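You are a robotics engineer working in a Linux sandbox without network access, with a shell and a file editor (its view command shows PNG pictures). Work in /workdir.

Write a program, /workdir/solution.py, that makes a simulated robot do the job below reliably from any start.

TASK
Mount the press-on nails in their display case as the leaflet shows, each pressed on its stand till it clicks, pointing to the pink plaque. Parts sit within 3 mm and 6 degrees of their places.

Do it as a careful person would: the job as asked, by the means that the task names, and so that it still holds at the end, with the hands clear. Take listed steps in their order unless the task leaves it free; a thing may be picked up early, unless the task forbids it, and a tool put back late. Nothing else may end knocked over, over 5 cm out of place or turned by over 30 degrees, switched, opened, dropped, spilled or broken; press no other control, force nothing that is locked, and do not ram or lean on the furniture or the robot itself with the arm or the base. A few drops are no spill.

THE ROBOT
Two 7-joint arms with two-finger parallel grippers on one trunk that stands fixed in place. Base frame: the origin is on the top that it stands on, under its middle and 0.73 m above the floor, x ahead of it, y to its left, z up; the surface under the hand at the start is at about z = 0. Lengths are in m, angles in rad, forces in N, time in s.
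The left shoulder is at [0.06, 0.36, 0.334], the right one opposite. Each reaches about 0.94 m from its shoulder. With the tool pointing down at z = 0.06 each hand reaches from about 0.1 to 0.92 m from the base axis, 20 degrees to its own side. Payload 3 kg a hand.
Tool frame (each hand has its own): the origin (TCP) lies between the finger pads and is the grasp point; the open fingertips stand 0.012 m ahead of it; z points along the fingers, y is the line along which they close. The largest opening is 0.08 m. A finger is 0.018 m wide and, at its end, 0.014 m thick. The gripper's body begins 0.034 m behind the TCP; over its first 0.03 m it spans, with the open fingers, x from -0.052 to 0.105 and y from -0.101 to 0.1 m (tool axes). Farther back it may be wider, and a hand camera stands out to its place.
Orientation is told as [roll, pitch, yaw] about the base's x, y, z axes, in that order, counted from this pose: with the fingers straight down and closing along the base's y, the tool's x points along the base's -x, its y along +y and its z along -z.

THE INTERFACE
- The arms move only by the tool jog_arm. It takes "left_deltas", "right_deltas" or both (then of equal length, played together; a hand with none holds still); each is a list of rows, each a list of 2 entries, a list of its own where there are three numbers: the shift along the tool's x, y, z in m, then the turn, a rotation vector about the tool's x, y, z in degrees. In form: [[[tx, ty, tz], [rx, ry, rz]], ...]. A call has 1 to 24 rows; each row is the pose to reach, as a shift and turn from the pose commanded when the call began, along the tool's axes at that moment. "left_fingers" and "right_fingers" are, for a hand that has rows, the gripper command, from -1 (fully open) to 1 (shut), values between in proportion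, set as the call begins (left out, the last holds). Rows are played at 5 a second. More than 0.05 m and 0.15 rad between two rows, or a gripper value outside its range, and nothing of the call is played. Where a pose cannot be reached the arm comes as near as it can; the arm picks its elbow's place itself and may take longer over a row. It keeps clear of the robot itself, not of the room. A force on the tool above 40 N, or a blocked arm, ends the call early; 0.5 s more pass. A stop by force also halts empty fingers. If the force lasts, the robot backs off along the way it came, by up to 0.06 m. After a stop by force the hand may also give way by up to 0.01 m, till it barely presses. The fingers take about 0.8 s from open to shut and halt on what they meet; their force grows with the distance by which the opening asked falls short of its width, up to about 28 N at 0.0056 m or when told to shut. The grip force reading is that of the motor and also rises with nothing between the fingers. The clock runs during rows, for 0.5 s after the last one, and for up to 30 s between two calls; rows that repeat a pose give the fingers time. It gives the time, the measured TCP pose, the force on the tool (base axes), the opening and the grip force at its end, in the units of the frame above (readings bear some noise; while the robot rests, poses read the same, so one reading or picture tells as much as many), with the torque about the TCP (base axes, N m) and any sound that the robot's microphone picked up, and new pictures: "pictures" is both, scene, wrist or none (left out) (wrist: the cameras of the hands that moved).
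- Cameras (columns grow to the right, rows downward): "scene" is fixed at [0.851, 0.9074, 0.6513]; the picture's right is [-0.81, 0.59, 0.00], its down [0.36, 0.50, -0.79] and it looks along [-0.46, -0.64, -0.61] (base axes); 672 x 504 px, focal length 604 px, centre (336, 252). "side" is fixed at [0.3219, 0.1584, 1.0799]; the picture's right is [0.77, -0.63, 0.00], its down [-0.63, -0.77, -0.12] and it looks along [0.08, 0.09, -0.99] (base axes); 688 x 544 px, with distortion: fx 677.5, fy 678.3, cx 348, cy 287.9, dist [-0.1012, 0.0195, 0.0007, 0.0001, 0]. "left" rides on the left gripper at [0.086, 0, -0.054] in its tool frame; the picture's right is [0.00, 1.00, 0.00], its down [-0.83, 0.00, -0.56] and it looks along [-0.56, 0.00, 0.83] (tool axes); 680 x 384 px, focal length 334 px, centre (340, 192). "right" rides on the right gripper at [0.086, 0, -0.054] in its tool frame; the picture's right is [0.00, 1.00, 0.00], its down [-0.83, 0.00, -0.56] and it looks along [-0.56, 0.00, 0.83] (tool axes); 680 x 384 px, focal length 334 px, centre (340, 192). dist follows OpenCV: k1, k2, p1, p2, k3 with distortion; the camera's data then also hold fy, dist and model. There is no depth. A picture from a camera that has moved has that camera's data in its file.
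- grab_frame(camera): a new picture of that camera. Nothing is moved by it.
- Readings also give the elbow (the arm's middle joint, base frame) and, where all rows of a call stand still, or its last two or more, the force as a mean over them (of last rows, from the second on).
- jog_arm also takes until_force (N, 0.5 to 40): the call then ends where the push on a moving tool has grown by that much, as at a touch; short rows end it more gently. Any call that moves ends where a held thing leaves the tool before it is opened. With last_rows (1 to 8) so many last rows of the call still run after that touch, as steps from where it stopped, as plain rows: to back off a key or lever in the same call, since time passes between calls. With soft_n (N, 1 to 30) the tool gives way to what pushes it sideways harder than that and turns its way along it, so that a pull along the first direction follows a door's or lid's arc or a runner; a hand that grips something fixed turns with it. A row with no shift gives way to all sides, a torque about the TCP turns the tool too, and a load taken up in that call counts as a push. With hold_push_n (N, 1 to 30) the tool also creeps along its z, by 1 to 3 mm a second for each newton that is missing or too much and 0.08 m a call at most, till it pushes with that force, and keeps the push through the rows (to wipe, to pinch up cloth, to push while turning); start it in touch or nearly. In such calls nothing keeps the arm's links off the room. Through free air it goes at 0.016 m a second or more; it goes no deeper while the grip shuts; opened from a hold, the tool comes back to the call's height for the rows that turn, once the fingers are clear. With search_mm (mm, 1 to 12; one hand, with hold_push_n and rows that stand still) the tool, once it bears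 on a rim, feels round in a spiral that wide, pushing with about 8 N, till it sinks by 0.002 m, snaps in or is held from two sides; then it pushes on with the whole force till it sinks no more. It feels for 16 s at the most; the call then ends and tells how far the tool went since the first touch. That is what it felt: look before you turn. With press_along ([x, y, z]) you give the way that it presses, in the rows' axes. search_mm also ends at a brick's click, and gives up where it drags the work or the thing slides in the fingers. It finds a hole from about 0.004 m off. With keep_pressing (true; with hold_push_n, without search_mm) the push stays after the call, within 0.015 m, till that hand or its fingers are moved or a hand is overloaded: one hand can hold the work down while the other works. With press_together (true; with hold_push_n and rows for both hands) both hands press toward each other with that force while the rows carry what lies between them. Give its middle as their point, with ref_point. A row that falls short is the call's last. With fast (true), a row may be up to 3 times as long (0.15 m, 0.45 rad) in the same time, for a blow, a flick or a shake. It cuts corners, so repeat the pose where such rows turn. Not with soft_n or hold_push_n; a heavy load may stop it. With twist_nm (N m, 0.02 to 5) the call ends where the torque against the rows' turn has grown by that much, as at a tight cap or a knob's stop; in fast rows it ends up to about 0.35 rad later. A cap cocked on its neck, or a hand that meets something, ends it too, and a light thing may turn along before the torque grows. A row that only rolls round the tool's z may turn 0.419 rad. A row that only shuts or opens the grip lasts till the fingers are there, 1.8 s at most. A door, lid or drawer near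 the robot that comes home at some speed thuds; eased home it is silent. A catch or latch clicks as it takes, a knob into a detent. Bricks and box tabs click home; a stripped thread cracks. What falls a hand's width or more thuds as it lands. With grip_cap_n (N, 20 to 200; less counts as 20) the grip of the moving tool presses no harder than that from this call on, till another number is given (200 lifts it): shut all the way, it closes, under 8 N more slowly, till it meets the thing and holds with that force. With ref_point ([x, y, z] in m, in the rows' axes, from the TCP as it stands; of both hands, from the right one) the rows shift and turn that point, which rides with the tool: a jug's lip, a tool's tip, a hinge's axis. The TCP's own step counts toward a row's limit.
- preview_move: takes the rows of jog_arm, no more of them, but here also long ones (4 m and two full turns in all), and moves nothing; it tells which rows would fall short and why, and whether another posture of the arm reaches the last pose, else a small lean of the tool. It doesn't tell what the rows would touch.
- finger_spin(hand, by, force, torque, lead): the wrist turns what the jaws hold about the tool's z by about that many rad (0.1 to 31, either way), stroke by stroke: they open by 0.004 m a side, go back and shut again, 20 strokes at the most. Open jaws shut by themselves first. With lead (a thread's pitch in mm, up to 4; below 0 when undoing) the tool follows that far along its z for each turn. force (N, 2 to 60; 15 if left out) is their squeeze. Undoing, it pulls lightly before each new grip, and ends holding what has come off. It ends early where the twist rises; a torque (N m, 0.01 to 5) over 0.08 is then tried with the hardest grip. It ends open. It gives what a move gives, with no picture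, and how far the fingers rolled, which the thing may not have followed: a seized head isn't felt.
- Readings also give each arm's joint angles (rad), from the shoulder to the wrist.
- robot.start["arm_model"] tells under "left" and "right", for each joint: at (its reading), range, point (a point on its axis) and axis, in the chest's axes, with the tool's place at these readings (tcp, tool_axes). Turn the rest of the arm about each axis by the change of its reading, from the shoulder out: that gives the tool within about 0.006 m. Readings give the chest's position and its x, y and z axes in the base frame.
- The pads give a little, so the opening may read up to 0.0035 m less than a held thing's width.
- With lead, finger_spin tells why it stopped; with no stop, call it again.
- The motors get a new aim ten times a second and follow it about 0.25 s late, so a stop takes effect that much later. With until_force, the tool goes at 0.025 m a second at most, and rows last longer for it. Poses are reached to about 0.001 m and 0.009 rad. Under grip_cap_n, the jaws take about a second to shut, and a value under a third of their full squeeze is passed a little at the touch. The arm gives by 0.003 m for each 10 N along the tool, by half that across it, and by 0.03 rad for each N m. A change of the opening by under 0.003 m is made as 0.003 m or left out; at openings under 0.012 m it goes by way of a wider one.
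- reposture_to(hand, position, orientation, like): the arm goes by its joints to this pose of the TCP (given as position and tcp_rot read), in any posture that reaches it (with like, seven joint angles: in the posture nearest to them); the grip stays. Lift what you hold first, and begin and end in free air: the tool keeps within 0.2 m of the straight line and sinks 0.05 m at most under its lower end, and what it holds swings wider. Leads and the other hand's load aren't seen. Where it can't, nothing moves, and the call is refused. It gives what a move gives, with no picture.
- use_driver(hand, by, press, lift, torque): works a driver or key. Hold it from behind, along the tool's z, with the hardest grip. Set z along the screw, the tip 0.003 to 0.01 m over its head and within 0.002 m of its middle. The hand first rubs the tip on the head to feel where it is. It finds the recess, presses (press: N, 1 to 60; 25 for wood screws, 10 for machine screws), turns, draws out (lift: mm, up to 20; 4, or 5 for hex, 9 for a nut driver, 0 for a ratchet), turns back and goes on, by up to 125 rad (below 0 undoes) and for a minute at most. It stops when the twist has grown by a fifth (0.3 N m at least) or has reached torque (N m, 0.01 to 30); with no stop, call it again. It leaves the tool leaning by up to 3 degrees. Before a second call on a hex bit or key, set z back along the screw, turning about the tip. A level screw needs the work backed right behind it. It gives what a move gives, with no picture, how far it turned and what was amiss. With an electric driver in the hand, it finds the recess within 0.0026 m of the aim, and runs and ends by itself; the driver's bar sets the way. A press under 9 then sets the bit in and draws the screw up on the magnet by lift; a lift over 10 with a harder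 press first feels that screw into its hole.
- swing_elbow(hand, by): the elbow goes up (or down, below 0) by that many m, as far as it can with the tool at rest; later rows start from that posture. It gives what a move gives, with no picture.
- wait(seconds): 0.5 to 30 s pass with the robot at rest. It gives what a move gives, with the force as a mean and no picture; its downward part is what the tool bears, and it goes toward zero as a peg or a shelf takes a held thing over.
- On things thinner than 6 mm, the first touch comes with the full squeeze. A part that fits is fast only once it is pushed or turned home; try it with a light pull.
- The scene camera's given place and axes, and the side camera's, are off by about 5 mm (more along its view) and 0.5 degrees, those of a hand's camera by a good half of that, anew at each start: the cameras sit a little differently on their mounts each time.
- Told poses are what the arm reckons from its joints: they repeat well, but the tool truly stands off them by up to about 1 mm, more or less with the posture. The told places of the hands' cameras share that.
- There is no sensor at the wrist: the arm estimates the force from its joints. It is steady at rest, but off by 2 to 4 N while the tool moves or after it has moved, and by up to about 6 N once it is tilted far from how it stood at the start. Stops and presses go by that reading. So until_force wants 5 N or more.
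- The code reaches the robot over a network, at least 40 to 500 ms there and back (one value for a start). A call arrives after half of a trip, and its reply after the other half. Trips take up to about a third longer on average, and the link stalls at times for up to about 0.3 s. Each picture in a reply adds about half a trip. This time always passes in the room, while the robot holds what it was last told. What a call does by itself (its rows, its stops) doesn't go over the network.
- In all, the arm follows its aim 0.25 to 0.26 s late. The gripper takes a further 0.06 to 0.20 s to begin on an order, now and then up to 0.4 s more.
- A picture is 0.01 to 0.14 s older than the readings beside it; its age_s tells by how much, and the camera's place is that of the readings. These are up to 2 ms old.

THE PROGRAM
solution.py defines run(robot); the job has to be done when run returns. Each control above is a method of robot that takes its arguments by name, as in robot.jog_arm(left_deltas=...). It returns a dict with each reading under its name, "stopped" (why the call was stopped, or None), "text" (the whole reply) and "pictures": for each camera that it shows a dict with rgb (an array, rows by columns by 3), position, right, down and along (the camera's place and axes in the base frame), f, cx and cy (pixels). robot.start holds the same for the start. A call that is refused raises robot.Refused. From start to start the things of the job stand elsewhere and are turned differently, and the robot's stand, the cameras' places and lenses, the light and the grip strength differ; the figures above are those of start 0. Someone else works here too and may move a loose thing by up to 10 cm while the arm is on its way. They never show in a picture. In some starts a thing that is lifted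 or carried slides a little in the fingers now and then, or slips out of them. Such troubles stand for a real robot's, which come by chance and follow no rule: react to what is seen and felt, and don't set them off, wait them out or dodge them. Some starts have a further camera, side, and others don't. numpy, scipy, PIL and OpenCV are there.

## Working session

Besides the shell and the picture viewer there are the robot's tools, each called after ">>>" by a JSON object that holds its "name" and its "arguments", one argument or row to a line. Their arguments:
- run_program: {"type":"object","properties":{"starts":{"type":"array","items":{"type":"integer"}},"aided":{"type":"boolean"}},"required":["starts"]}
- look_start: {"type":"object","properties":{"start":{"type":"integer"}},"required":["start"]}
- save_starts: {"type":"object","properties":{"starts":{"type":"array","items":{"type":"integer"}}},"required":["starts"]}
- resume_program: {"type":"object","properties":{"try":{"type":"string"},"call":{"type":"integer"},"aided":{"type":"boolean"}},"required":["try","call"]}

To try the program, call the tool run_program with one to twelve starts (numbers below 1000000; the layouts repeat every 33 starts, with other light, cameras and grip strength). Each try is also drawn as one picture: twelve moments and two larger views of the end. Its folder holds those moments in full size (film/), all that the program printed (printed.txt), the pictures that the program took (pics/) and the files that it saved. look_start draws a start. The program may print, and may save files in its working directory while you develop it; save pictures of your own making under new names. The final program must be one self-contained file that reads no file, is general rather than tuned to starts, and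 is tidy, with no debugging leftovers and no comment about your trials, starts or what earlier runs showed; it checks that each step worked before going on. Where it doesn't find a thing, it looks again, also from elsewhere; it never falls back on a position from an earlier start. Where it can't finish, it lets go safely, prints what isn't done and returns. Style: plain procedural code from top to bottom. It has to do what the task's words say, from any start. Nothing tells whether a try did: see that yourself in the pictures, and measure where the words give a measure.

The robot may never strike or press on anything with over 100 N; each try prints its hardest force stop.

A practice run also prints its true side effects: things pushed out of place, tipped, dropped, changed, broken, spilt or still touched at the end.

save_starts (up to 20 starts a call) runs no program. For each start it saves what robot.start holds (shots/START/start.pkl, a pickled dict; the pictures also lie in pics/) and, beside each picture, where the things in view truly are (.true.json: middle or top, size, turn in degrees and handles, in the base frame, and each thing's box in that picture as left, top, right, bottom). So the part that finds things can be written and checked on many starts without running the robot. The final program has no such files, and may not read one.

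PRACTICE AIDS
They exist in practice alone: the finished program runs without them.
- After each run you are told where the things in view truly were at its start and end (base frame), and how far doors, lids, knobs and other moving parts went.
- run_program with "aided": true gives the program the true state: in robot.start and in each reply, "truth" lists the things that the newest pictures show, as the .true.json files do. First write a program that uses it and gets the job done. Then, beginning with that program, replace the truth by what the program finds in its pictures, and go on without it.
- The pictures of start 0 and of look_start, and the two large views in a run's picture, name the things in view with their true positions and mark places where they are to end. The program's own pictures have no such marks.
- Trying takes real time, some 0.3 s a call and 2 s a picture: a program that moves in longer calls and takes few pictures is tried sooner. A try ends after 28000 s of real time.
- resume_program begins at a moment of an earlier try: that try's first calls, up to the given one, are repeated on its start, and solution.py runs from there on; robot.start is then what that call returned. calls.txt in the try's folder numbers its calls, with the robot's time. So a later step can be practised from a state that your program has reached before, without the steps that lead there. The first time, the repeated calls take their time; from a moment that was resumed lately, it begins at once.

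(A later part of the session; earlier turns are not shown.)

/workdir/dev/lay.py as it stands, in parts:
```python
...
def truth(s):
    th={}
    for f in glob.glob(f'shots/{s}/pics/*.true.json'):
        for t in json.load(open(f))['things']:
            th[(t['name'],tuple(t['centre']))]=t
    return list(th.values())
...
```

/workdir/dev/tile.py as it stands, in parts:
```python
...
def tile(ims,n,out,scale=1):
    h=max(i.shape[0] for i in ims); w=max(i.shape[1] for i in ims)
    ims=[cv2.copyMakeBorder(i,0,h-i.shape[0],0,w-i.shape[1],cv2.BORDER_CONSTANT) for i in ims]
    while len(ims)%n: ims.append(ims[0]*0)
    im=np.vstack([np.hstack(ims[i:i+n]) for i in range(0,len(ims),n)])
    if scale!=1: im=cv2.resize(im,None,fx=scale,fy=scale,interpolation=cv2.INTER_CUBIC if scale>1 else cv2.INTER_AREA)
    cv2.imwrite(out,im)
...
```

```bash
cd /workdir; cat src/b_move.py src/c_look.py
```

```text
# ---------------------------------------------------------------- the room

NAILS = ("red", "blue", "white", "purple", "green")  # as in the leaflet, from the left behind the plaque
SIZES = {"leaflet": (0.42, 0.193, 0.265), "base": (0.226, 0.07, 0.021), "rack": (0.124, 0.16, 0.01),
         "cover": (0.21, 0.054, 0.068), "stand": (0.022, 0.022, 0.046), "nail": (0.018, 0.028, 0.033)}
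PITCH = 0.038
HOLE_FLOOR = 0.014
WALL = 0.56
HOVER = 0.125


class Trouble(Exception):
    """A step didn't go as it should."""


def kind_of(name):
    return "nail" if name in NAILS else name.split()[0]


def room_point(along, inward, height=0.0):
    """A point given along the wall and toward it."""
    return along * state["along"] + inward * state["inward"] + height * UP


def on_thing(pose, points):
    """Points in a thing's own axes, in the base frame; a pose is x, y and yaw."""
    return np.asarray(points, float) @ turn(2, pose[2]).T + (pose[0], pose[1], 0)


def hole_place(base, index):
    return on_thing(base, ((index - 2) * PITCH, 0, 0))


def block(pose, size, lean=0.0):
    """The six planes that bound a box on the table; its front may lean back."""
    own = np.array([[1, 0, 0], [-1, 0, 0], [0, 1, 0], [0, -1, 0], [0, 0, 1], [0, -math.cos(lean), math.sin(lean)]])
    touching = on_thing(pose, np.sign(own) * size * (0.5, 0.5, 0) + np.outer(own[:, 2] == 1, UP * size[2]))
    normals = own @ turn(2, pose[2]).T
    return np.c_[normals, (normals * touching).sum(1)]


def solids(things):
    """Everything that an arm has to keep clear of."""
    facing = math.atan2(state["along"][1], state["along"][0])
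    found = [block((*room_point(0.3, WALL + 0.5)[:2], facing), (3, 1, 2)),
             block((*room_point(0.3, WALL)[:2], facing), (3, 0.22, 0.13)),
             np.array([[*-state["inward"], -0.43]] * 3 + [[0, 0, -1, -0.71]] * 3),
             block((0, 0, 0), (0.08, 0.08, 0.09)), block((-0.018, 0, 0), (0.184, 0.052, 0.104))]
    if "leaflet" not in things:
        found += [block((*room_point(0.45, WALL)[:2], facing), (0.8, 0.55, 0.27)),
                  block((0, 0, 0), (3, 3, 0.07))]
    for name, pose in things.items():
        found.append(block(pose, SIZES[kind_of(name)], 0.52 if name == "leaflet" else 0.0))
    if "base" in things:
        for index in state["seated"]:
            size = (0.018, 0.032, 0.062) if NAILS[index] in state["mounted"] else (0.014, 0.014, 0.06)
            found.append(block((*hole_place(things["base"], index)[:2], things["base"][2]), size))
    return np.array(found)


def without(*names):
    return {name: pose for name, pose in state["things"].items() if name not in names}


def distance_to(planes, points):
    """How far each point is from the nearest of these solids."""
    over = points @ planes[..., :3].reshape(-1, 3).T - planes[..., 3].ravel()
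    return over.reshape(points.shape[:-1] + planes.shape[:2]).max(-1).min(-1)


def finger_balls(opening):
    return np.array([[0, side * (opening / 2 + out), z, radius] for side in (1, -1)
                     for out, z, radius in ((0.007, 0.004, 0.008), (0.013, -0.018, 0.014))])


def room_gap(hand, joints, planes, carried):
    """For each posture, how far the arm and the balls that it carries stay from the room."""
    place, axes = link_frames(hand, joints)[6]
    arm = arm_balls(hand, joints)[:, 3:]
    centres = np.concatenate([arm, place[:, None] + carried[:, :3] @ axes.swapaxes(1, 2)], 1)
    gap = (distance_to(planes, centres) - np.r_[ARM_BALLS[3:, 4], carried[:, 3]]).min(1)
    return np.minimum(gap, (arm[..., 2] - ARM_BALLS[3:, 4]).min(1))


# ---------------------------------------------------------------- choosing postures

def rest_posture(hand):
    """Folded out of the other arm's way."""
    if hand == state["near"]:
        return np.array([-1.3, -0.1, 0, 2.3, 0, 0.95, -0.8])
    return np.array([0.15, -0.95, 0, 2.85, 0, 1.25, -0.6])


def strain(hand, joints, planes, carried):
    """How awkward each posture is; infinite where it can't be used."""
    slack = np.minimum(joints - LOW, HIGH - joints).min(1)
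    own = own_gap(hand, joints, rest_posture(OTHER[hand]))
    room = room_gap(hand, joints, planes, carried)
    cost = (4 * np.maximum(0.25 - slack, 0) + 30 * np.maximum(0.05 - own, 0) + 40 * np.maximum(0.015 - room, 0)
            + 0.5 * np.maximum(np.abs(joints[:, 4]) - 0.8, 0) + 0.3 * np.abs(joints[:, 2])
            + 3 * np.maximum(0.8 - joints[:, 3], 0))
    return np.where((slack > 0.05) & (own > 0.028) & (room > 0.003), cost, np.inf)


def usable_postures(hand, place, axes, planes, carried):
    joints = postures(hand, place, axes)
    joints = joints[np.abs(joints[:, 2]) < 1.5]
    if not len(joints):
        return joints, np.zeros(0)
    cost = strain(hand, joints, planes, carried)
    return joints[np.isfinite(cost)], cost[np.isfinite(cost)]


def reach(hand, place, axes, planes, opening):
    """The cost of working at a pose, and the posture from which to go down to it."""
    low, low_cost = usable_postures(hand, place, axes, planes, finger_balls(opening))
    if not len(low):
        return np.inf, None
    high, high_cost = usable_postures(hand, hover_over(place), axes, planes, finger_balls(opening))
    if not len(high):
        return np.inf, None
    change = np.abs(low[:, None] - high).max(-1)
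    cost = low_cost[:, None] + 0.5 * high_cost + 2 * np.maximum(change - 0.3, 0)
    return cost.min(), high[cost.min(0).argmin()]


def hover_over(place):
    return np.array([place[0], place[1], max(HOVER, place[2] + 0.06)])


# ---------------------------------------------------------------- moving

def act(control, **arguments):
    reply = getattr(state["robot"], control)(**arguments)
    state["reading"].update(reply)
    return reply


def route(hand, goal, rng):
    """Postures that lead to the goal clear of everything, by straight joint moves."""
    start = joints_of(hand)
    load = state["load"][hand]
    planes = solids(without(load and load["name"]))
    carried = np.vstack([finger_balls(width_of(hand))] + ([load["balls"]] if load else []))

    def spare(joints):
        own = own_gap(hand, joints, joints_of(OTHER[hand]))
        return np.minimum(own - 0.04, room_gap(hand, joints, planes, carried) - 0.025)

    ends = np.array([start, goal])
    tight = np.minimum(spare(ends), 0) - 0.002

    def is_clear(a, b):
        joints = np.linspace(a, b, int(np.abs(b - a).max() / 0.04) + 2)
        needed = np.minimum((tight + 0.04 * np.abs(joints[:, None] - ends).max(-1)).min(1), 0)
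        tips = link_frames(hand, joints)[6][0]
        astray = np.linalg.norm(tips - np.linspace(tips[0], tips[-1], len(tips)), axis=1).max()
        over_table = not load or (tips @ state["inward"]).min() > min(-0.22, (tips[[0, -1]] @ state["inward"]).min())- 0.01
        return (astray < 0.17 and tips[:, 2].min() > tips[[0, -1], 2].min() - 0.035 and over_table
                and (spare(joints) >= needed).all())

    if is_clear(start, goal):
        return [goal]
    for spread in (0.15, 0.3, 0.6, 1.0):
        via = start + rng.uniform(-0.2, 1.2, (1500, 1)).clip(0, 1) * (goal - start) + rng.normal(0, spread, (1500, 7))
        via[::2, [2, 4]] *= 0.3
        via[::2, 5] = math.pi - via[::2, 1] - via[::2, 3]
        via = via[((via > LOW + 0.05) & (via < HIGH - 0.05)).all(1)]
        nodes = np.vstack([ends, via[spare(via) > 0.005][:90]])
        tips, axes = link_frames(hand, nodes)[6]
        cost = np.linalg.norm(nodes[:, None] - nodes, axis=-1) + 2 + axes[:, 2, 2] + 3 * tips[:, 2]
        checked = set()
        for _ in range(400):
            before = dijkstra(cost, indices=0, return_predecessors=True)[1]
            if before[1] < 0:
                break
            chain = [1]
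            while chain[0]:
                chain.insert(0, before[chain[0]])
            for a, b in zip(chain, chain[1:]):
                if (a, b) not in checked and not is_clear(nodes[a], nodes[b]):
                    cost[a, b] = cost[b, a] = 0
                    break
                checked.add((a, b))
            else:
                return list(nodes[chain[1:]])
    raise Trouble(f"no clear way for the {hand} arm")


def travel(hand, goal):
    """Take the arm through free air into a posture."""
    for _ in range(3):
        try:
            for joints in route(hand, goal, state["rng"]):
                place, axes = link_frames(hand, joints)[6]
                reply = act("reposture_to", hand=hand, position=place.tolist(), like=joints.tolist(),
                            orientation=Rotation.from_matrix(axes @ DOWNWARD).as_euler("xyz").tolist())
                state["aim"][hand] = pose_of(hand) if reply["stopped"] else (place, axes)
                if reply["stopped"]:
                    raise Trouble(f"the {hand} arm was stopped on its way: {reply['stopped']}")
            return
        except state["robot"].Refused:
            continue
    raise Trouble(f"the {hand} arm refuses the posture")


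def rows_to(hand, places, axes, step):
    """Rows that lead the tool straight through some places while it turns to these axes."""
    start, start_axes = state["aim"][hand]
    spin = Rotation.from_matrix(start_axes.T @ axes).as_rotvec(degrees=True)
    points = [start]
    for place in places:
        count = int(max(np.linalg.norm(place - points[-1]) / step, np.linalg.norm(spin) / 6)) + 1
        points += list(np.linspace(points[-1], place, count + 1)[1:])
    shares = np.linspace(0, 1, len(points))
    return [[(start_axes.T @ (point - start)).tolist(), (spin * share).tolist()]
            for point, share in zip(points[1:], shares[1:])]


def move(hand, *places, axes=None, step=0.02, opening=None, **options):
    """Move the tool straight through some places and let it come to rest."""
    axes = state["aim"][hand][1] if axes is None else axes
    rows = rows_to(hand, places, axes, step)
    if opening is not None:
        options[hand + "_fingers"] = float(np.clip(1 - opening / 0.04, -1, 1))
    reply = act("jog_arm", **{hand + "_deltas": rows + rows[-1:]}, **options)
    arrived = not reply["stopped"] and np.linalg.norm(pose_of(hand)[0] - places[-1]) < 0.004
    state["aim"][hand] = (places[-1], axes) if arrived else pose_of(hand)
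    return reply


def set_fingers(hand, opening, **options):
    return move(hand, state["aim"][hand][0], opening=opening, **options)


def make_room_for(hand):
    """Fold the other arm away."""
    other = OTHER[hand]
    if np.abs(joints_of(other) - rest_posture(other)).max() > 0.3:
        travel(other, rest_posture(other))


def begin(robot):
    """The hands start over the work, so the wall is on the side away from them."""
    reading = dict(robot.start)
    side = 1 if reading["left_position"][1] + reading["right_position"][1] > 0 else -1
    state.clear()
    state.update(robot=robot, reading=reading, near="left" if side > 0 else "right", things={}, seated=[], mounted=[],
                 along=np.array([1, side, 0]) / math.sqrt(2), inward=np.array([1, -side, 0]) / math.sqrt(2),
                 load={"left": None, "right": None}, rng=np.random.default_rng(0))
    state["aim"] = {hand: pose_of(hand) for hand in SIDE}


# ---------------------------------------------------------------- taking pictures

CAMERA_PLACE = np.array([0.086, 0, -0.054])
CAMERA_TILT = 0.594
CAMERA_AXES = np.array([[0, 1, 0], [-math.cos(CAMERA_TILT), 0, -math.sin(CAMERA_TILT)],
                        [-math.sin(CAMERA_TILT), 0, math.cos(CAMERA_TILT)]])


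def viewing_posture(hand, target, distance, yaws, leans):
    """The handiest posture in which the hand's camera looks at a point."""
    planes = solids(state["things"])
    best = np.inf, None
    for yaw in yaws:
        for rank, lean in enumerate(leans):
            axes = tool_axes(yaw, lean)
            place = target - axes @ (CAMERA_PLACE + distance * CAMERA_AXES[2])
            joints, cost = usable_postures(hand, place, axes, planes, finger_balls(0.1))
            if len(joints):
                cost = cost + 0.4 * rank + 0.15 * np.linalg.norm(joints - joints_of(hand), axis=1)
                if cost.min() < best[0]:
                    best = cost.min(), joints[cost.argmin()]
    if best[1] is None:
        raise Trouble("no posture to look from")
    return best[1]
```

```bash
cd /workdir; cat dev/dbg.py dev/exp_survey.py dev/build.py dev/tile.py dev/ortho.py dev/lay.py
```

```text
# ---- development only
import pickle, time
class Logged:
    def __init__(s,r): s.r=r; s.start=r.start; s.Refused=r.Refused; s.n=0; s.f=open('log.txt','w'); s.truth=r.start.get('truth')
    def __getattr__(s,name):
        def f(**kw):
            s.n+=1
            a={k:((len(v),np.round(v[-1],4).tolist()) if k.endswith('deltas') else np.round(v,3).tolist() if isinstance(v,(list,float)) else v) for k,v in kw.items()}
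            try: r=getattr(s.r,name)(**kw)
            except s.Refused as e:
                print(s.n,name,a,'REFUSED',e,file=s.f,flush=True); raise
            h='left' if 'left' in str(kw) else 'right'
            extra=[l for l in r['text'].split('\n') if not l.startswith(('left_','left e','left j','right_','chest','time','stops so'))]
            print(s.n,name,a,'->',r.get('time'),r.get(h+'_position'),r.get(h+'_tcp_rot'),'F',r.get(h+'_wrist_force'),'w',r.get(h+'_width'),r.get(h+'_joint angles'),[e[:160] for e in extra] if name!='grab_frame' else '',file=s.f,flush=True)
            if 'truth' in r: s.truth=r['truth']
            return r
        return f
def log(*a): print('#',*a,file=state['robot'].f,flush=True)
RECS=[]
def record(tag,hand,**more):
    RECS.append(dict(tag=tag,n=state['robot'].n,hand=hand,pose=pose_of(hand),width=width_of(hand),truth=state['robot'].truth,near=state['near'],**more))
    pickle.dump(RECS,open('recs.pkl','wb'))
TRUE={'nail display base':'base','clear cover':'cover','leaflet':'leaflet','nail drying block':'rack'}
def true_things(T):
    out={}; k=0
    for t in T:
        n=TRUE.get(t['name']) or (t['name'].split()[0] if 'tip' in t['name'] else None)
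        if t['name']=='nail stand': n='stand %d'%k; k+=1
        if n: out[n]=np.array([*t['centre'][:2],math.radians(t['yaw'])])
    if 'rack' not in out and 'green' in out:
        g=out['green']; out['rack']=np.r_[on_thing(g,(0,0.0,0))[:2],g[2]]+np.r_[turn(2,g[2])[:2,:2]@(0,0.052),0]
    return out

def shot(tag,hand,**more):
    act('grab_frame',camera=hand); record(tag,hand,**more)
def run(robot):
    begin(Logged(robot)); near=state['near']; far=OTHER[near]
    seen=list(robot.start['truth'])
    for h in SIDE:
        if pose_of(h)[0][2]<0.34: move(h,pose_of(h)[0]*(1,1,0)+0.34*UP)
    make_room_for(near)
    yaws=np.arange(0,6.28,math.pi/6)
    for t,n in ((.68,-.07),(.68,.18),(.4,.18),(.12,.18),(.12,-.07),(.4,-.07)):
        travel(near,viewing_posture(near,room_point(t,n),.44,yaws,(.59,.4,.2)))
        shot('survey',near); seen+=state['robot'].truth
    w=math.atan2(state['inward'][1],state['inward'][0])
    travel(near,viewing_posture(near,room_point(.45,.42,.1),.5,(w,w-.3,w+.3),(0,-.2,.2)))
    shot('leaflet',near); seen+=state['robot'].truth
    T=list({(t['name'],tuple(t['centre'])):t for t in seen}.values()); pickle.dump(T,open('truth.pkl','wb'))
    state['things']=th=true_things(T)
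    jobs=[(c,[*th[c][:2],.031],[th[c][2]+math.pi/2,th[c][2]-math.pi/2],.025) for c in NAILS]
    jobs+=[(n,[*th[n][:2],.028],yaws,.035) for n in ('stand 0','stand 3') if n in th]
    jobs+=[('base',hole_place(th['base'],k)+UP*.042,yaws,.02) for k in (0,3)]
    jobs+=[('cover',[*th['cover'][:2],.05],[th['cover'][2],th['cover'][2]+math.pi],.08)]
    out=[]
    for name,p,ys,w in jobs:
        p=np.array(p); planes=solids(without(name,'rack' if name in NAILS else '',*(NAILS if name in NAILS else ())))
        o=[(reach(h,p,tool_axes(y,l),planes,w),h,y,l) for h in SIDE for y in ys for l in ((0,.3,.6) if "stand" in name else (0,.25))]
        (c,q),h,y,l=min(o,key=lambda o:o[0][0]+(o[1]==far)*1.0+o[3]*2)
        out.append('%s %s%.1f'%(name[:2],h[0],c))
        if q is None: continue
        try:
            make_room_for(h); travel(h,q)
        except Trouble as e: out.append(str(e)); continue
        set_fingers(h,w); shot('hover '+name,h)
        if name in NAILS:
            r=move(h,p+UP*.008,until_force=10)
            if r['stopped'] or np.linalg.norm(pose_of(h)[0]-p-UP*.008)>.003: out.append('SHORT')
            shot('low '+name,h); move(h,hover_over(p))
    print(' '.join(out))
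import sys,glob
parts=sorted(glob.glob('/workdir/src/*.py'))+['/workdir/dev/%s.py'%a for a in sys.argv[1:]]
open('/workdir/solution.py','w').write(''.join(open(p).read() for p in parts))
import cv2,numpy as np,glob,sys
def tile(ims,n,out,scale=1):
    h=max(i.shape[0] for i in ims); w=max(i.shape[1] for i in ims)
    ims=[cv2.copyMakeBorder(i,0,h-i.shape[0],0,w-i.shape[1],cv2.BORDER_CONSTANT) for i in ims]
    while len(ims)%n: ims.append(ims[0]*0)
    im=np.vstack([np.hstack(ims[i:i+n]) for i in range(0,len(ims),n)])
    if scale!=1: im=cv2.resize(im,None,fx=scale,fy=scale,interpolation=cv2.INTER_CUBIC if scale>1 else cv2.INTER_AREA)
    cv2.imwrite(out,im)
if __name__=='__main__':
    n=int(sys.argv[1]); sc=float(sys.argv[2])
    ims=[]
    for f in sys.argv[3:]:
        im=cv2.imread(f); cv2.putText(im,f.split('/')[-1][:-4],(5,15),0,.5,(0,255,255)); ims.append(im)
    tile(ims,n,'/workdir/dev/a.png',sc)
import pickle, numpy as np, cv2
from lay import truth
def project(p,P):
    d=P-p['position']; z=d@p['along']; x=d@p['right']/z; y=d@p['down']/z
    ok=z>0.05
    if 'dist' in p:
        k1,k2,p1,p2,k3=p['dist']; r2=x*x+y*y; ok&=r2<1.0; s=1+k1*r2+k2*r2*r2+k3*r2**3
        x,y=x*s+2*p1*x*y+p2*(r2+2*x*x),y*s+p1*(r2+2*y*y)+2*p2*x*y
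    u=p['cx']+p['f']*x; v=p['cy']+p.get('fy',p['f'])*y
    return np.where(ok,u,-9),np.where(ok,v,-9)
if __name__=='__main__':
  ims=[]
  for s in range(33):
    st=pickle.load(open(f'shots/{s}/start.pkl','rb'))
    sg=np.sign(st['left_position'][1]+st['right_position'][1])
    res=0.005
    X,Y=np.meshgrid(np.arange(-0.3,1.2,res),np.arange(0.9,-0.7,-res))
    P=np.stack([X,Y*sg,0*X],-1)
    cnt=np.zeros(X.shape); seen=np.zeros(X.shape)
    for c,p in st['pictures'].items():
        u,v=project(p,P)
        o=cv2.remap(p['rgb'],u.astype('f'),v.astype('f'),cv2.INTER_LINEAR).astype(float)+1e-3
        lr=np.log(o[...,0]/o[...,1]); lb=np.log(o[...,2]/o[...,1])
        pink=(lr>0.12)&(lb>-0.06)&(lr+lb>0.17)&(o.sum(2)>90)
        cnt+=pink; seen+=o.sum(2)>1
    im=np.zeros(X.shape+(3,),np.uint8); im[seen>0]=80; im[cnt>0]=(200,170,255)
    Q=lambda x,y:(int((x+0.3)/res),int((0.9-y)/res))
    n=np.array([1,-1])/2**.5; t=np.array([1,1])/2**.5
    for d in (0.5,0.6): cv2.line(im,Q(*(n*d-t)),Q(*(n*d+t*2)),(0,255,0))
    for y in(.36,-.36): cv2.circle(im,Q(.06,y),int(.09/res),(255,0,0),1)
    for th in truth(s):
        if th['name']=='leaflet':
            c=th['centre'];sz=th['size'];a=np.radians(th['yaw']); R=np.array([[np.cos(a),-np.sin(a)],[np.sin(a),np.cos(a)]])
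            cv2.polylines(im,[np.array([Q(*((np.array(c[:2])+R@np.array([i*sz[0]/2,j*sz[1]/2]))*[1,sg])) for i,j in((1,1),(1,-1),(-1,-1),(-1,1))])],True,(0,255,255))
    cv2.putText(im,str(s),(5,20),0,.7,(0,255,255)); ims.append(im)
  from tile import tile
  tile(ims,7,'dev/a.png',0.9)
import pickle, json, glob, numpy as np, cv2
def truth(s):
    th={}
    for f in glob.glob(f'shots/{s}/pics/*.true.json'):
        for t in json.load(open(f))['things']:
            th[(t['name'],tuple(t['centre']))]=t
    return list(th.values())
if __name__=='__main__':
  ims=[]
  for s in range(33):
    st=pickle.load(open(f'shots/{s}/start.pkl','rb'))
    S=230
    im=np.full((330,250,3),255,np.uint8)
    P=lambda x,y:(int((x+0.12)*S),int(165-y*S))
    for y in(.36,-.36): cv2.circle(im,P(.06,y),int(.09*S),(150,150,150),1)
    cv2.circle(im,P(0,0),3,(0,0,0),-1)
    T=truth(s)
    for t in T:
        c=t['centre'];sz=t['size'];a=np.radians(t['yaw'])
        R=np.array([[np.cos(a),-np.sin(a)],[np.sin(a),np.cos(a)]])
        pts=np.array([P(*(np.array(c[:2])+R@np.array([i*sz[0]/2,j*sz[1]/2]))) for i,j in((1,1),(1,-1),(-1,-1),(-1,1))])
        col={'nail stand':(0,150,220),'clear cover':(200,150,0),'nail display base':(0,0,0),'leaflet':(0,160,0)}.get(t['name'],(200,0,200))
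        cv2.polylines(im,[pts],True,col,1)
        if t['name']=='nail display base': cv2.circle(im,P(*(np.array(c[:2])+R@np.array([0,-.035]))),2,(200,0,200),-1)
    for h in('left','right'): cv2.drawMarker(im,P(*st[h+'_position'][:2]),(0,0,255),0,6)
    cv2.putText(im,f"{s} {'side' if 'side' in st['pictures'] else ''}",(5,15),0,.5,(0,0,0))
    cv2.rectangle(im,(0,0),(249,329),(0,0,0))
    ims.append(im)
    print(s,sorted(set(t['name'] for t in T)-{'nail stand','clear cover','nail display base','leaflet','red nail tip','blue nail tip','green nail tip','white nail tip','purple nail tip'}),len(T), {k:p['rgb'].shape for k,p in st['pictures'].items()}, st['pictures']['left']['f'], st['chest position'], st['left_tcp_rot'],st['right_tcp_rot'])
  while len(ims)%8: ims.append(ims[0]*0)
  cv2.imwrite('dev/lay.png',np.vstack([np.hstack(ims[i:i+8]) for i in range(0,len(ims),8)]))
```

```bash
cd /workdir; ls runs/023_start33 runs/023_start33/pics; python3 dev/tile.py 3 0.75 $(ls runs/023_start33/pics/*.png | grep -v 000_ | head -12)
```

```text
runs/023_start33:
calls.txt
film
film.png
log.txt
pics
printed.txt
recs.pkl
solution.py
truth.pkl

runs/023_start33/pics:
000_left.json
000_left.png
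000_right.json
000_right.png
000_scene.json
000_scene.png
000_side.json
000_side.png
008_left.json
008_left.png
011_left.json
011_left.png
013_left.json
013_left.png
015_left.json
015_left.png
018_left.json
018_left.png
020_left.json
020_left.png
022_left.json
022_left.png
029_right.json
029_right.png
031_right.json
031_right.png
039_right.json
039_right.png
041_right.json
041_right.png
046_right.json
046_right.png
049_right.json
049_right.png
057_left.json
057_left.png
061_left.json
061_left.png
065_left.json
065_left.png
073_right.json
073_right.png
079_left.json
079_left.png
```

View /workdir/dev/a.png

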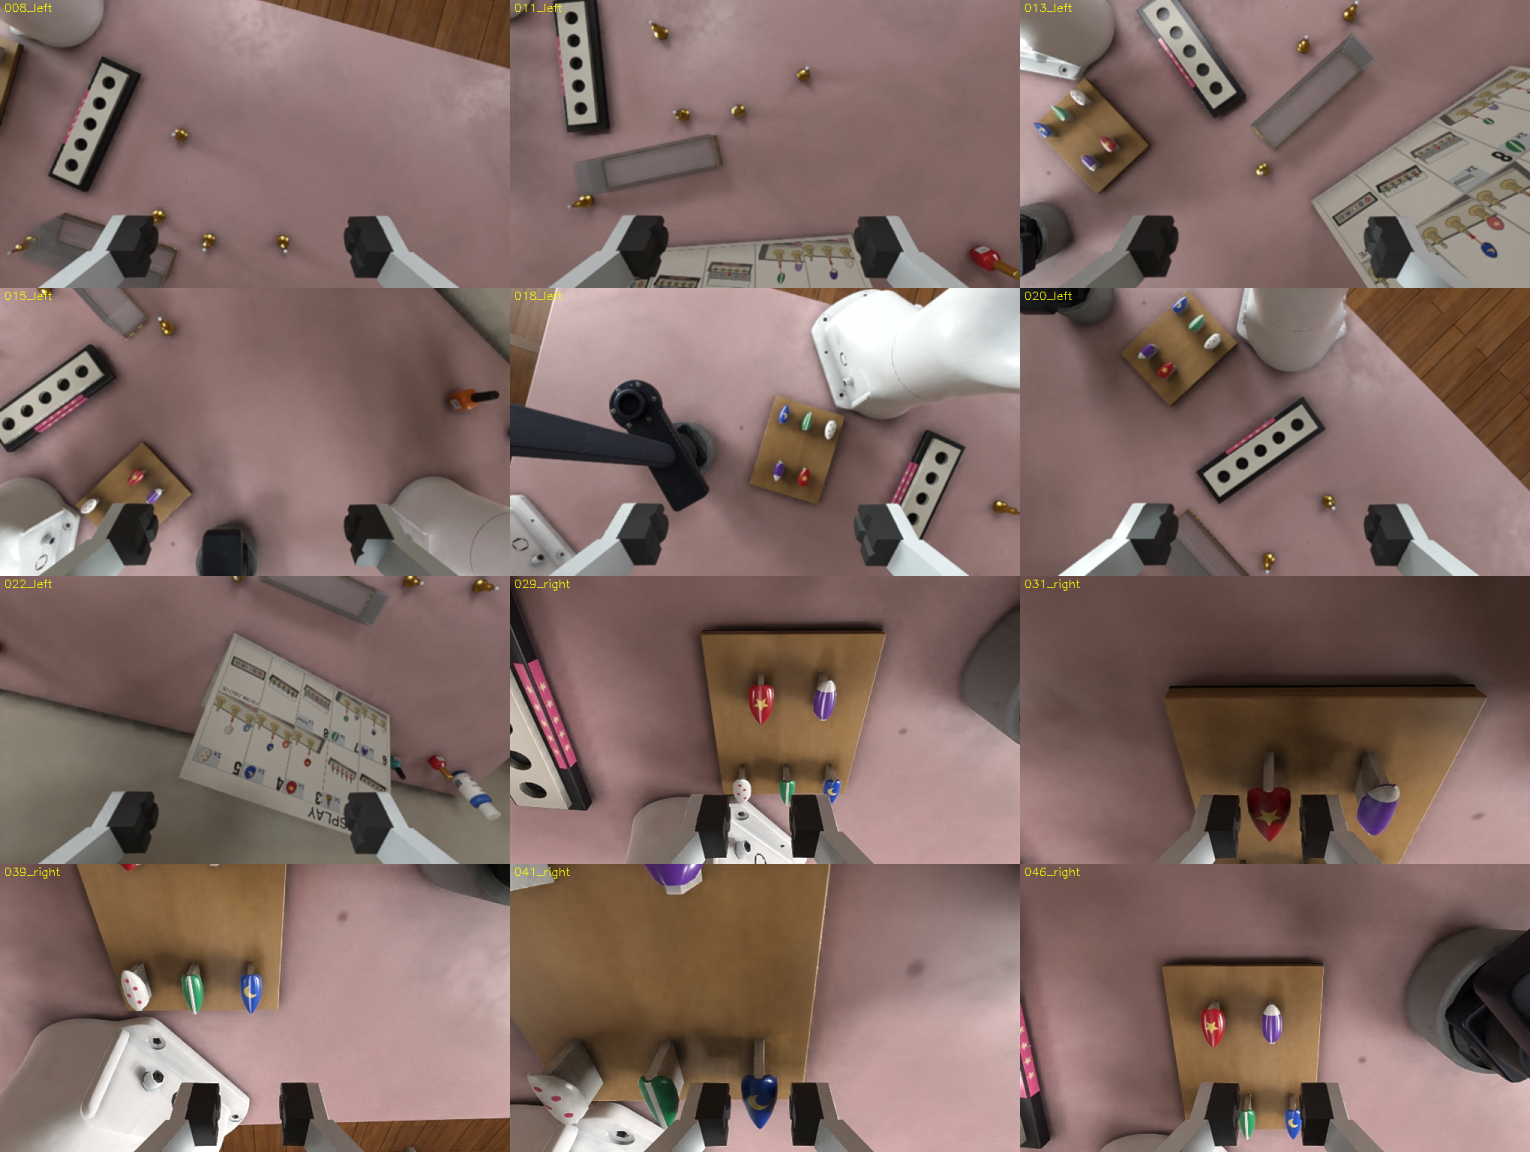

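```bash
cd /workdir; cat > dev/data.py <<'E'
import pickle,glob,json,numpy as np,cv2
def load_pic(f):
    j=json.load(open(f[:-4]+'.json')); p={k:(np.array(v) if isinstance(v,list) else v) for k,v in j.items()}
    p['rgb']=cv2.imread(f)[...,::-1].copy(); p['file']=f; return p
def dataset(s,run='023'):
    d=f'/workdir/runs/{run}_start{s}'
    recs=pickle.load(open(d+'/recs.pkl','rb')); fs=[f for f in sorted(glob.glob(d+'/pics/*.png')) if '/000_' not in f]
    assert len(fs)==len(recs),(len(fs),len(recs))
    for r,f in zip(recs,fs): r['pic']=load_pic(f)
    return recs,pickle.load(open(d+'/truth.pkl','rb'))
E
cd dev; python3 -c "
from data import *
from tile import tile
ims=[]
for s in range(33,45):
    recs,T=dataset(s)
    print(s,[r['tag'].replace('hover ','h:').replace('low ','l:') for r in recs][7:], recs[0]['pic']['f'],recs[0]['pic']['rgb'].shape, recs[0]['pic']['cx'],recs[0]['pic']['cy'])
    ims.append(recs[5]['pic']['rgb'][...,::-1].copy())
tile(ims,3,'a.png',.75)
print(recs[0]['pic'].keys()); print(T[0])
"
```

```text
33 ['h:red', 'l:red', 'h:blue', 'l:blue', 'h:purple', 'l:purple', 'h:stand 0', 'h:stand 3', 'h:base', 'h:base', 'h:cover'] 333.5 (384, 680, 3) 340.0 192.0
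34 ['h:blue', 'l:blue', 'h:white', 'l:white', 'h:purple', 'l:purple', 'h:green', 'l:green', 'h:stand 0', 'h:stand 3', 'h:base', 'h:base', 'h:cover'] 333.5 (384, 680, 3) 340.0 192.0
35 ['h:red', 'l:red', 'h:blue', 'l:blue', 'h:white', 'l:white', 'h:purple', 'l:purple', 'h:green', 'l:green', 'h:stand 0', 'h:stand 3', 'h:base', 'h:base', 'h:cover'] 333.5 (384, 680, 3) 340.0 192.0
36 ['h:red', 'l:red', 'h:blue', 'l:blue', 'h:white', 'l:white', 'h:purple', 'l:purple', 'h:green', 'l:green', 'h:stand 0', 'h:stand 3', 'h:base', 'h:cover'] 333.5 (384, 680, 3) 340.0 192.0
37 ['h:red', 'l:red', 'h:blue', 'l:blue', 'h:purple', 'l:purple', 'h:stand 0', 'h:stand 3', 'h:base', 'h:cover'] 333.5 (384, 680, 3) 340.0 192.0
38 ['h:red', 'l:red', 'h:blue', 'l:blue', 'h:white', 'l:white', 'h:green', 'l:green', 'h:stand 0', 'h:stand 3', 'h:base', 'h:base', 'h:cover'] 333.5 (384, 680, 3) 340.0 192.0
39 ['h:red', 'l:red', 'h:blue', 'l:blue', 'h:white', 'l:white', 'h:green', 'l:green', 'h:stand 0', 'h:stand 3', 'h:base', 'h:base', 'h:cover'] 333.5 (384, 680, 3) 340.0 192.0
40 ['h:red', 'l:red', 'h:white', 'l:white', 'h:purple', 'l:purple', 'h:green', 'l:green', 'h:stand 0', 'h:stand 3', 'h:base', 'h:base', 'h:cover'] 333.5 (384, 680, 3) 340.0 192.0
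41 ['h:red', 'l:red', 'h:blue', 'l:blue', 'h:white', 'l:white', 'h:purple', 'l:purple', 'h:green', 'l:green', 'h:stand 3', 'h:base', 'h:base', 'h:cover'] 333.5 (384, 680, 3) 340.0 192.0
42 ['h:red', 'l:red', 'h:blue', 'l:blue', 'h:white', 'l:white', 'h:purple', 'l:purple', 'h:green', 'l:green', 'h:stand 0', 'h:stand 3', 'h:base', 'h:base'] 333.5 (384, 680, 3) 340.0 192.0
43 ['h:red', 'l:red', 'h:blue', 'l:blue', 'h:white', 'l:white', 'h:purple', 'l:purple', 'h:green', 'l:green', 'h:stand 0', 'h:stand 3', 'h:base', 'h:base'] 333.5 (384, 680, 3) 340.0 192.0
44 ['h:red', 'l:red', 'h:blue', 'l:blue', 'h:white', 'l:white', 'h:purple', 'l:purple', 'h:green', 'l:green', 'h:stand 0', 'h:stand 3', 'h:base', 'h:base', 'h:cover'] 333.5 (384, 680, 3) 340.0 192.0
dict_keys(['position', 'right', 'down', 'along', 'f', 'cx', 'cy', 'age_s', 'rgb', 'file'])
{'name': 'nail display base', 'centre': [0.232, -0.148, 0.011], 'size': [0.226, 0.07, 0.021], 'yaw': -77.0, 'tilt': 0, 'foot_top_z': [0.0, 0.021]}
```

View /workdir/dev/a.png

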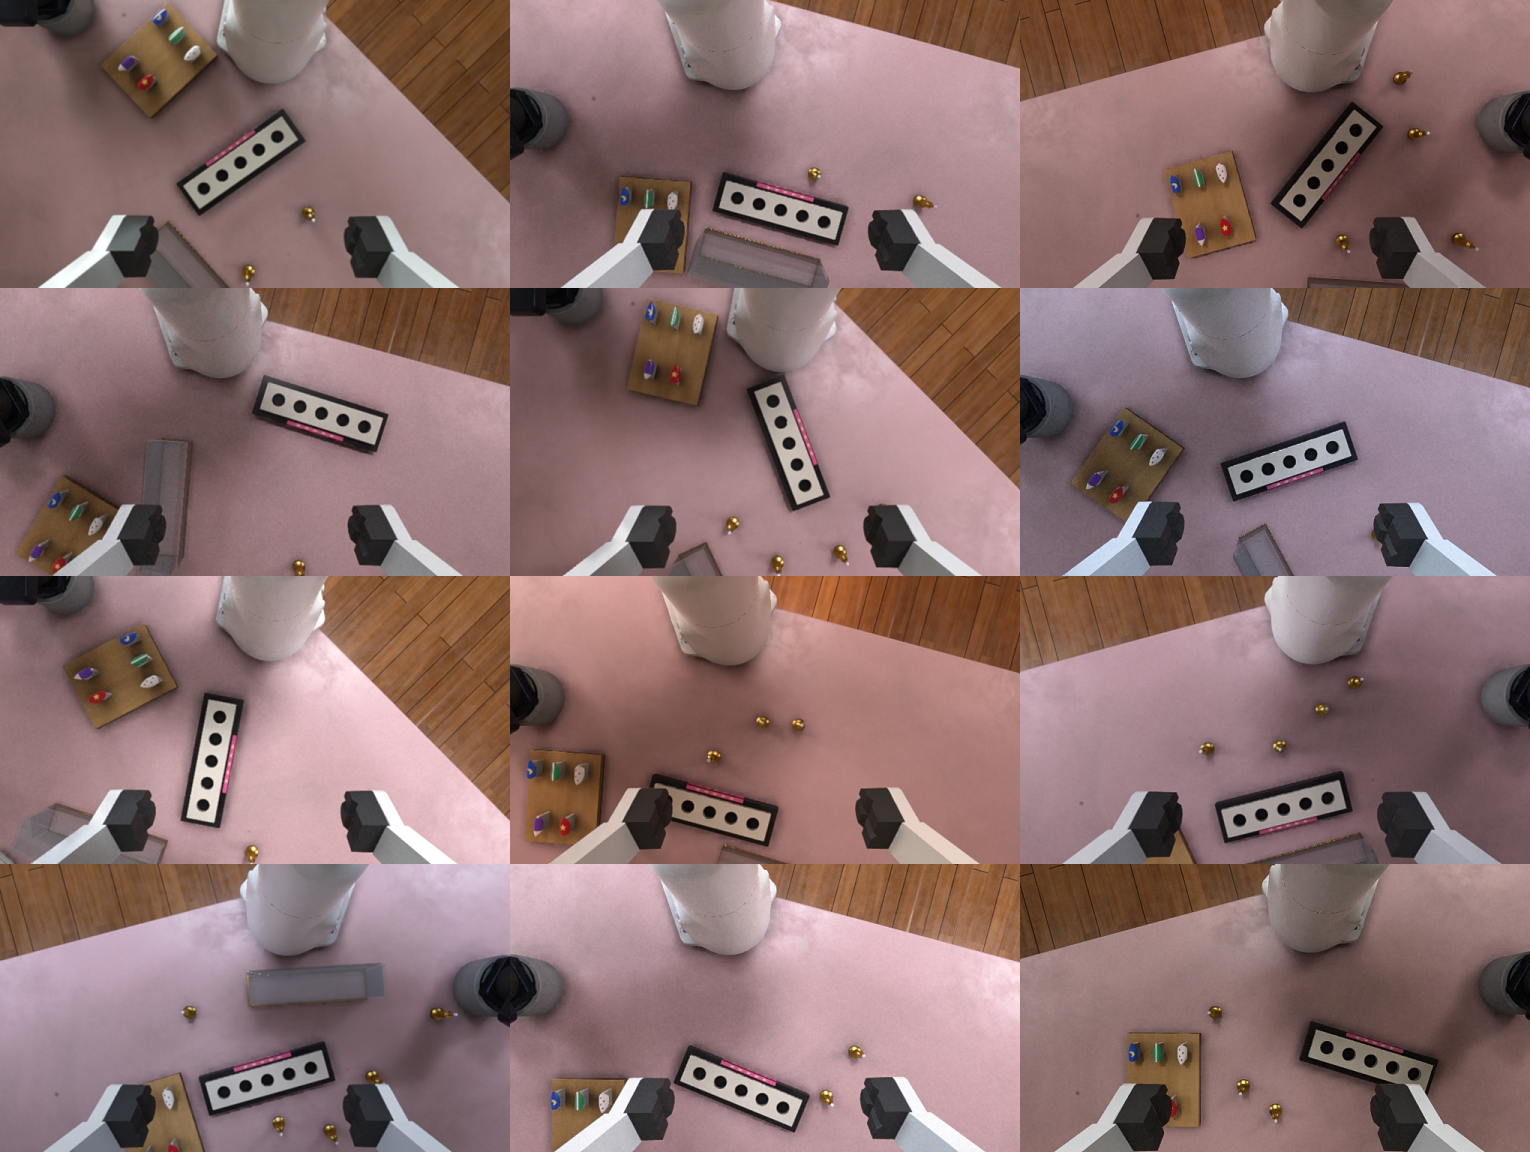

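```bash
cd /workdir/dev; python3 -c "
from data import *
from tile import tile
ims=[]
for s in (33,35,38,40):
    recs,T=dataset(s)
    for tag in ('hover stand 3','hover base','hover cover'):
        r=[r for r in recs if r['tag']==tag][0]
        ims.append(r['pic']['rgb'][...,::-1].copy())
tile(ims,3,'a.png',.9)
"
```

```text
(no output)
```

View /workdir/dev/a.png

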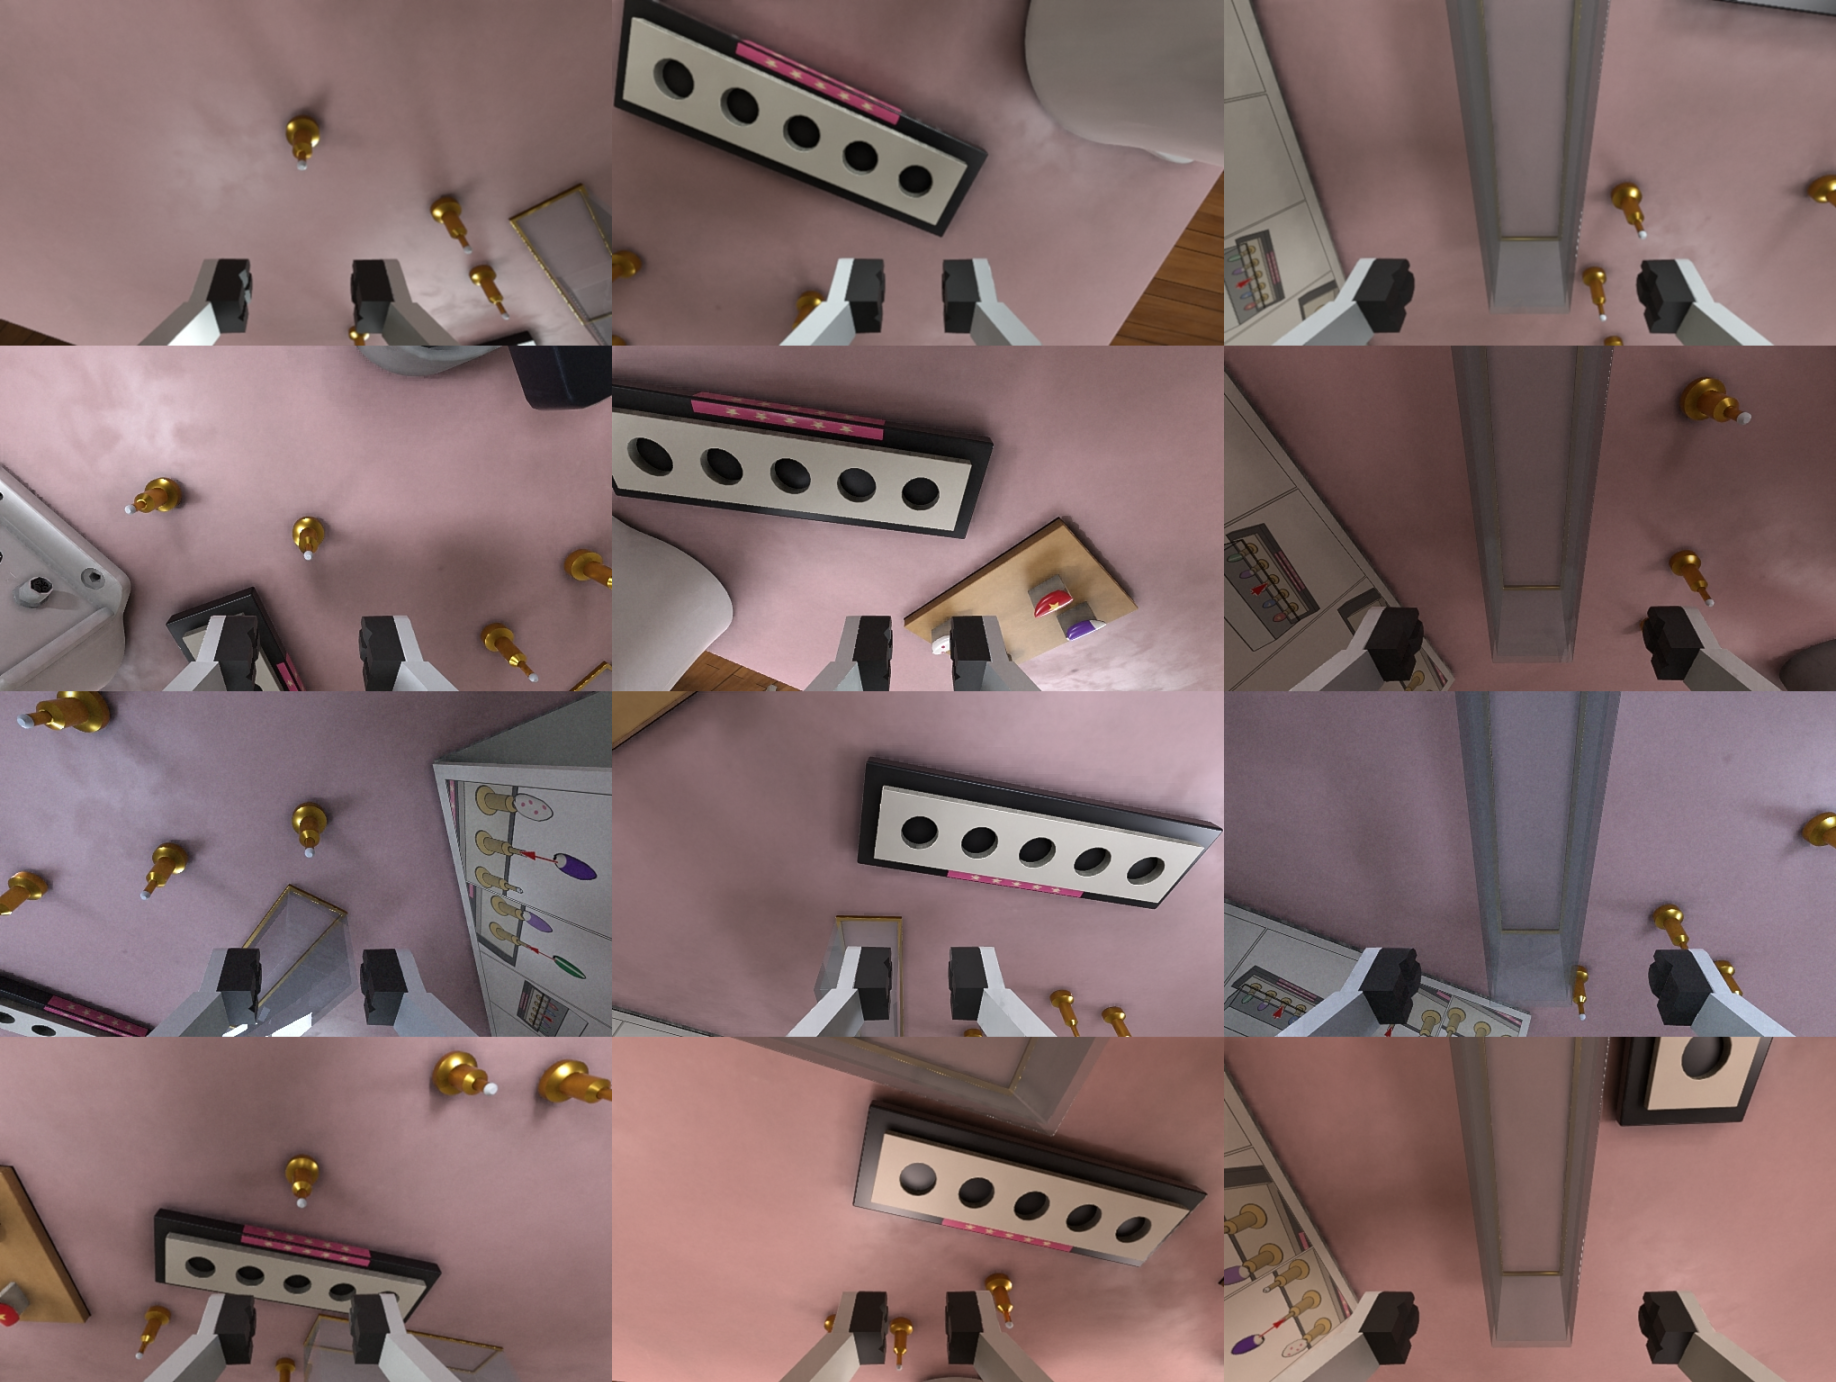

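```bash
cd /workdir/dev; python3 -c "
from data import *
from tile import tile
ims=[]
recs,T=dataset(35)
for tag in ('hover stand 3','survey'):
    r=[r for r in recs if r['tag']==tag][0]
    im=r['pic']['rgb'][...,::-1]
    im=(255*(im/255.)**.6).astype('uint8')
    x0=210 if tag!='survey' else 120
    ims.append(cv2.resize(im[270:384,x0:x0+120],None,fx=6,fy=6,interpolation=cv2.INTER_CUBIC))
    print(r['width'],r['pic']['position']-r['pose'][0])
recs,T=dataset(43)
for tag in ('hover stand 3','survey'):
    r=[r for r in recs if r['tag']==tag][0]
    im=r['pic']['rgb'][...,::-1]
    im=(255*(im/255.)**.6).astype('uint8')
    x0=350 if tag!='survey' else 440
    ims.append(cv2.resize(im[270:384,x0:x0+120],None,fx=6,fy=6,interpolation=cv2.INTER_CUBIC))
tile(ims,2,'a.png',1)
ims=[]
for s in (35,41,43,44):
  recs,T=dataset(s)
  for c in ('red','blue','white','purple','green'):
    r=[r for r in recs if r['tag']=='low '+c][0]
    im=r['pic']['rgb'][...,::-1]
    ims.append(cv2.resize(im[255:384,275:405],None,fx=2.7,fy=2.7,interpolation=cv2.INTER_CUBIC))
tile(ims,5,'b.png',1)
"
```

```text
0.0351 [-0.0569  0.0328  0.0765]
0.0801 [-0.0374 -0.0216  0.0937]
```

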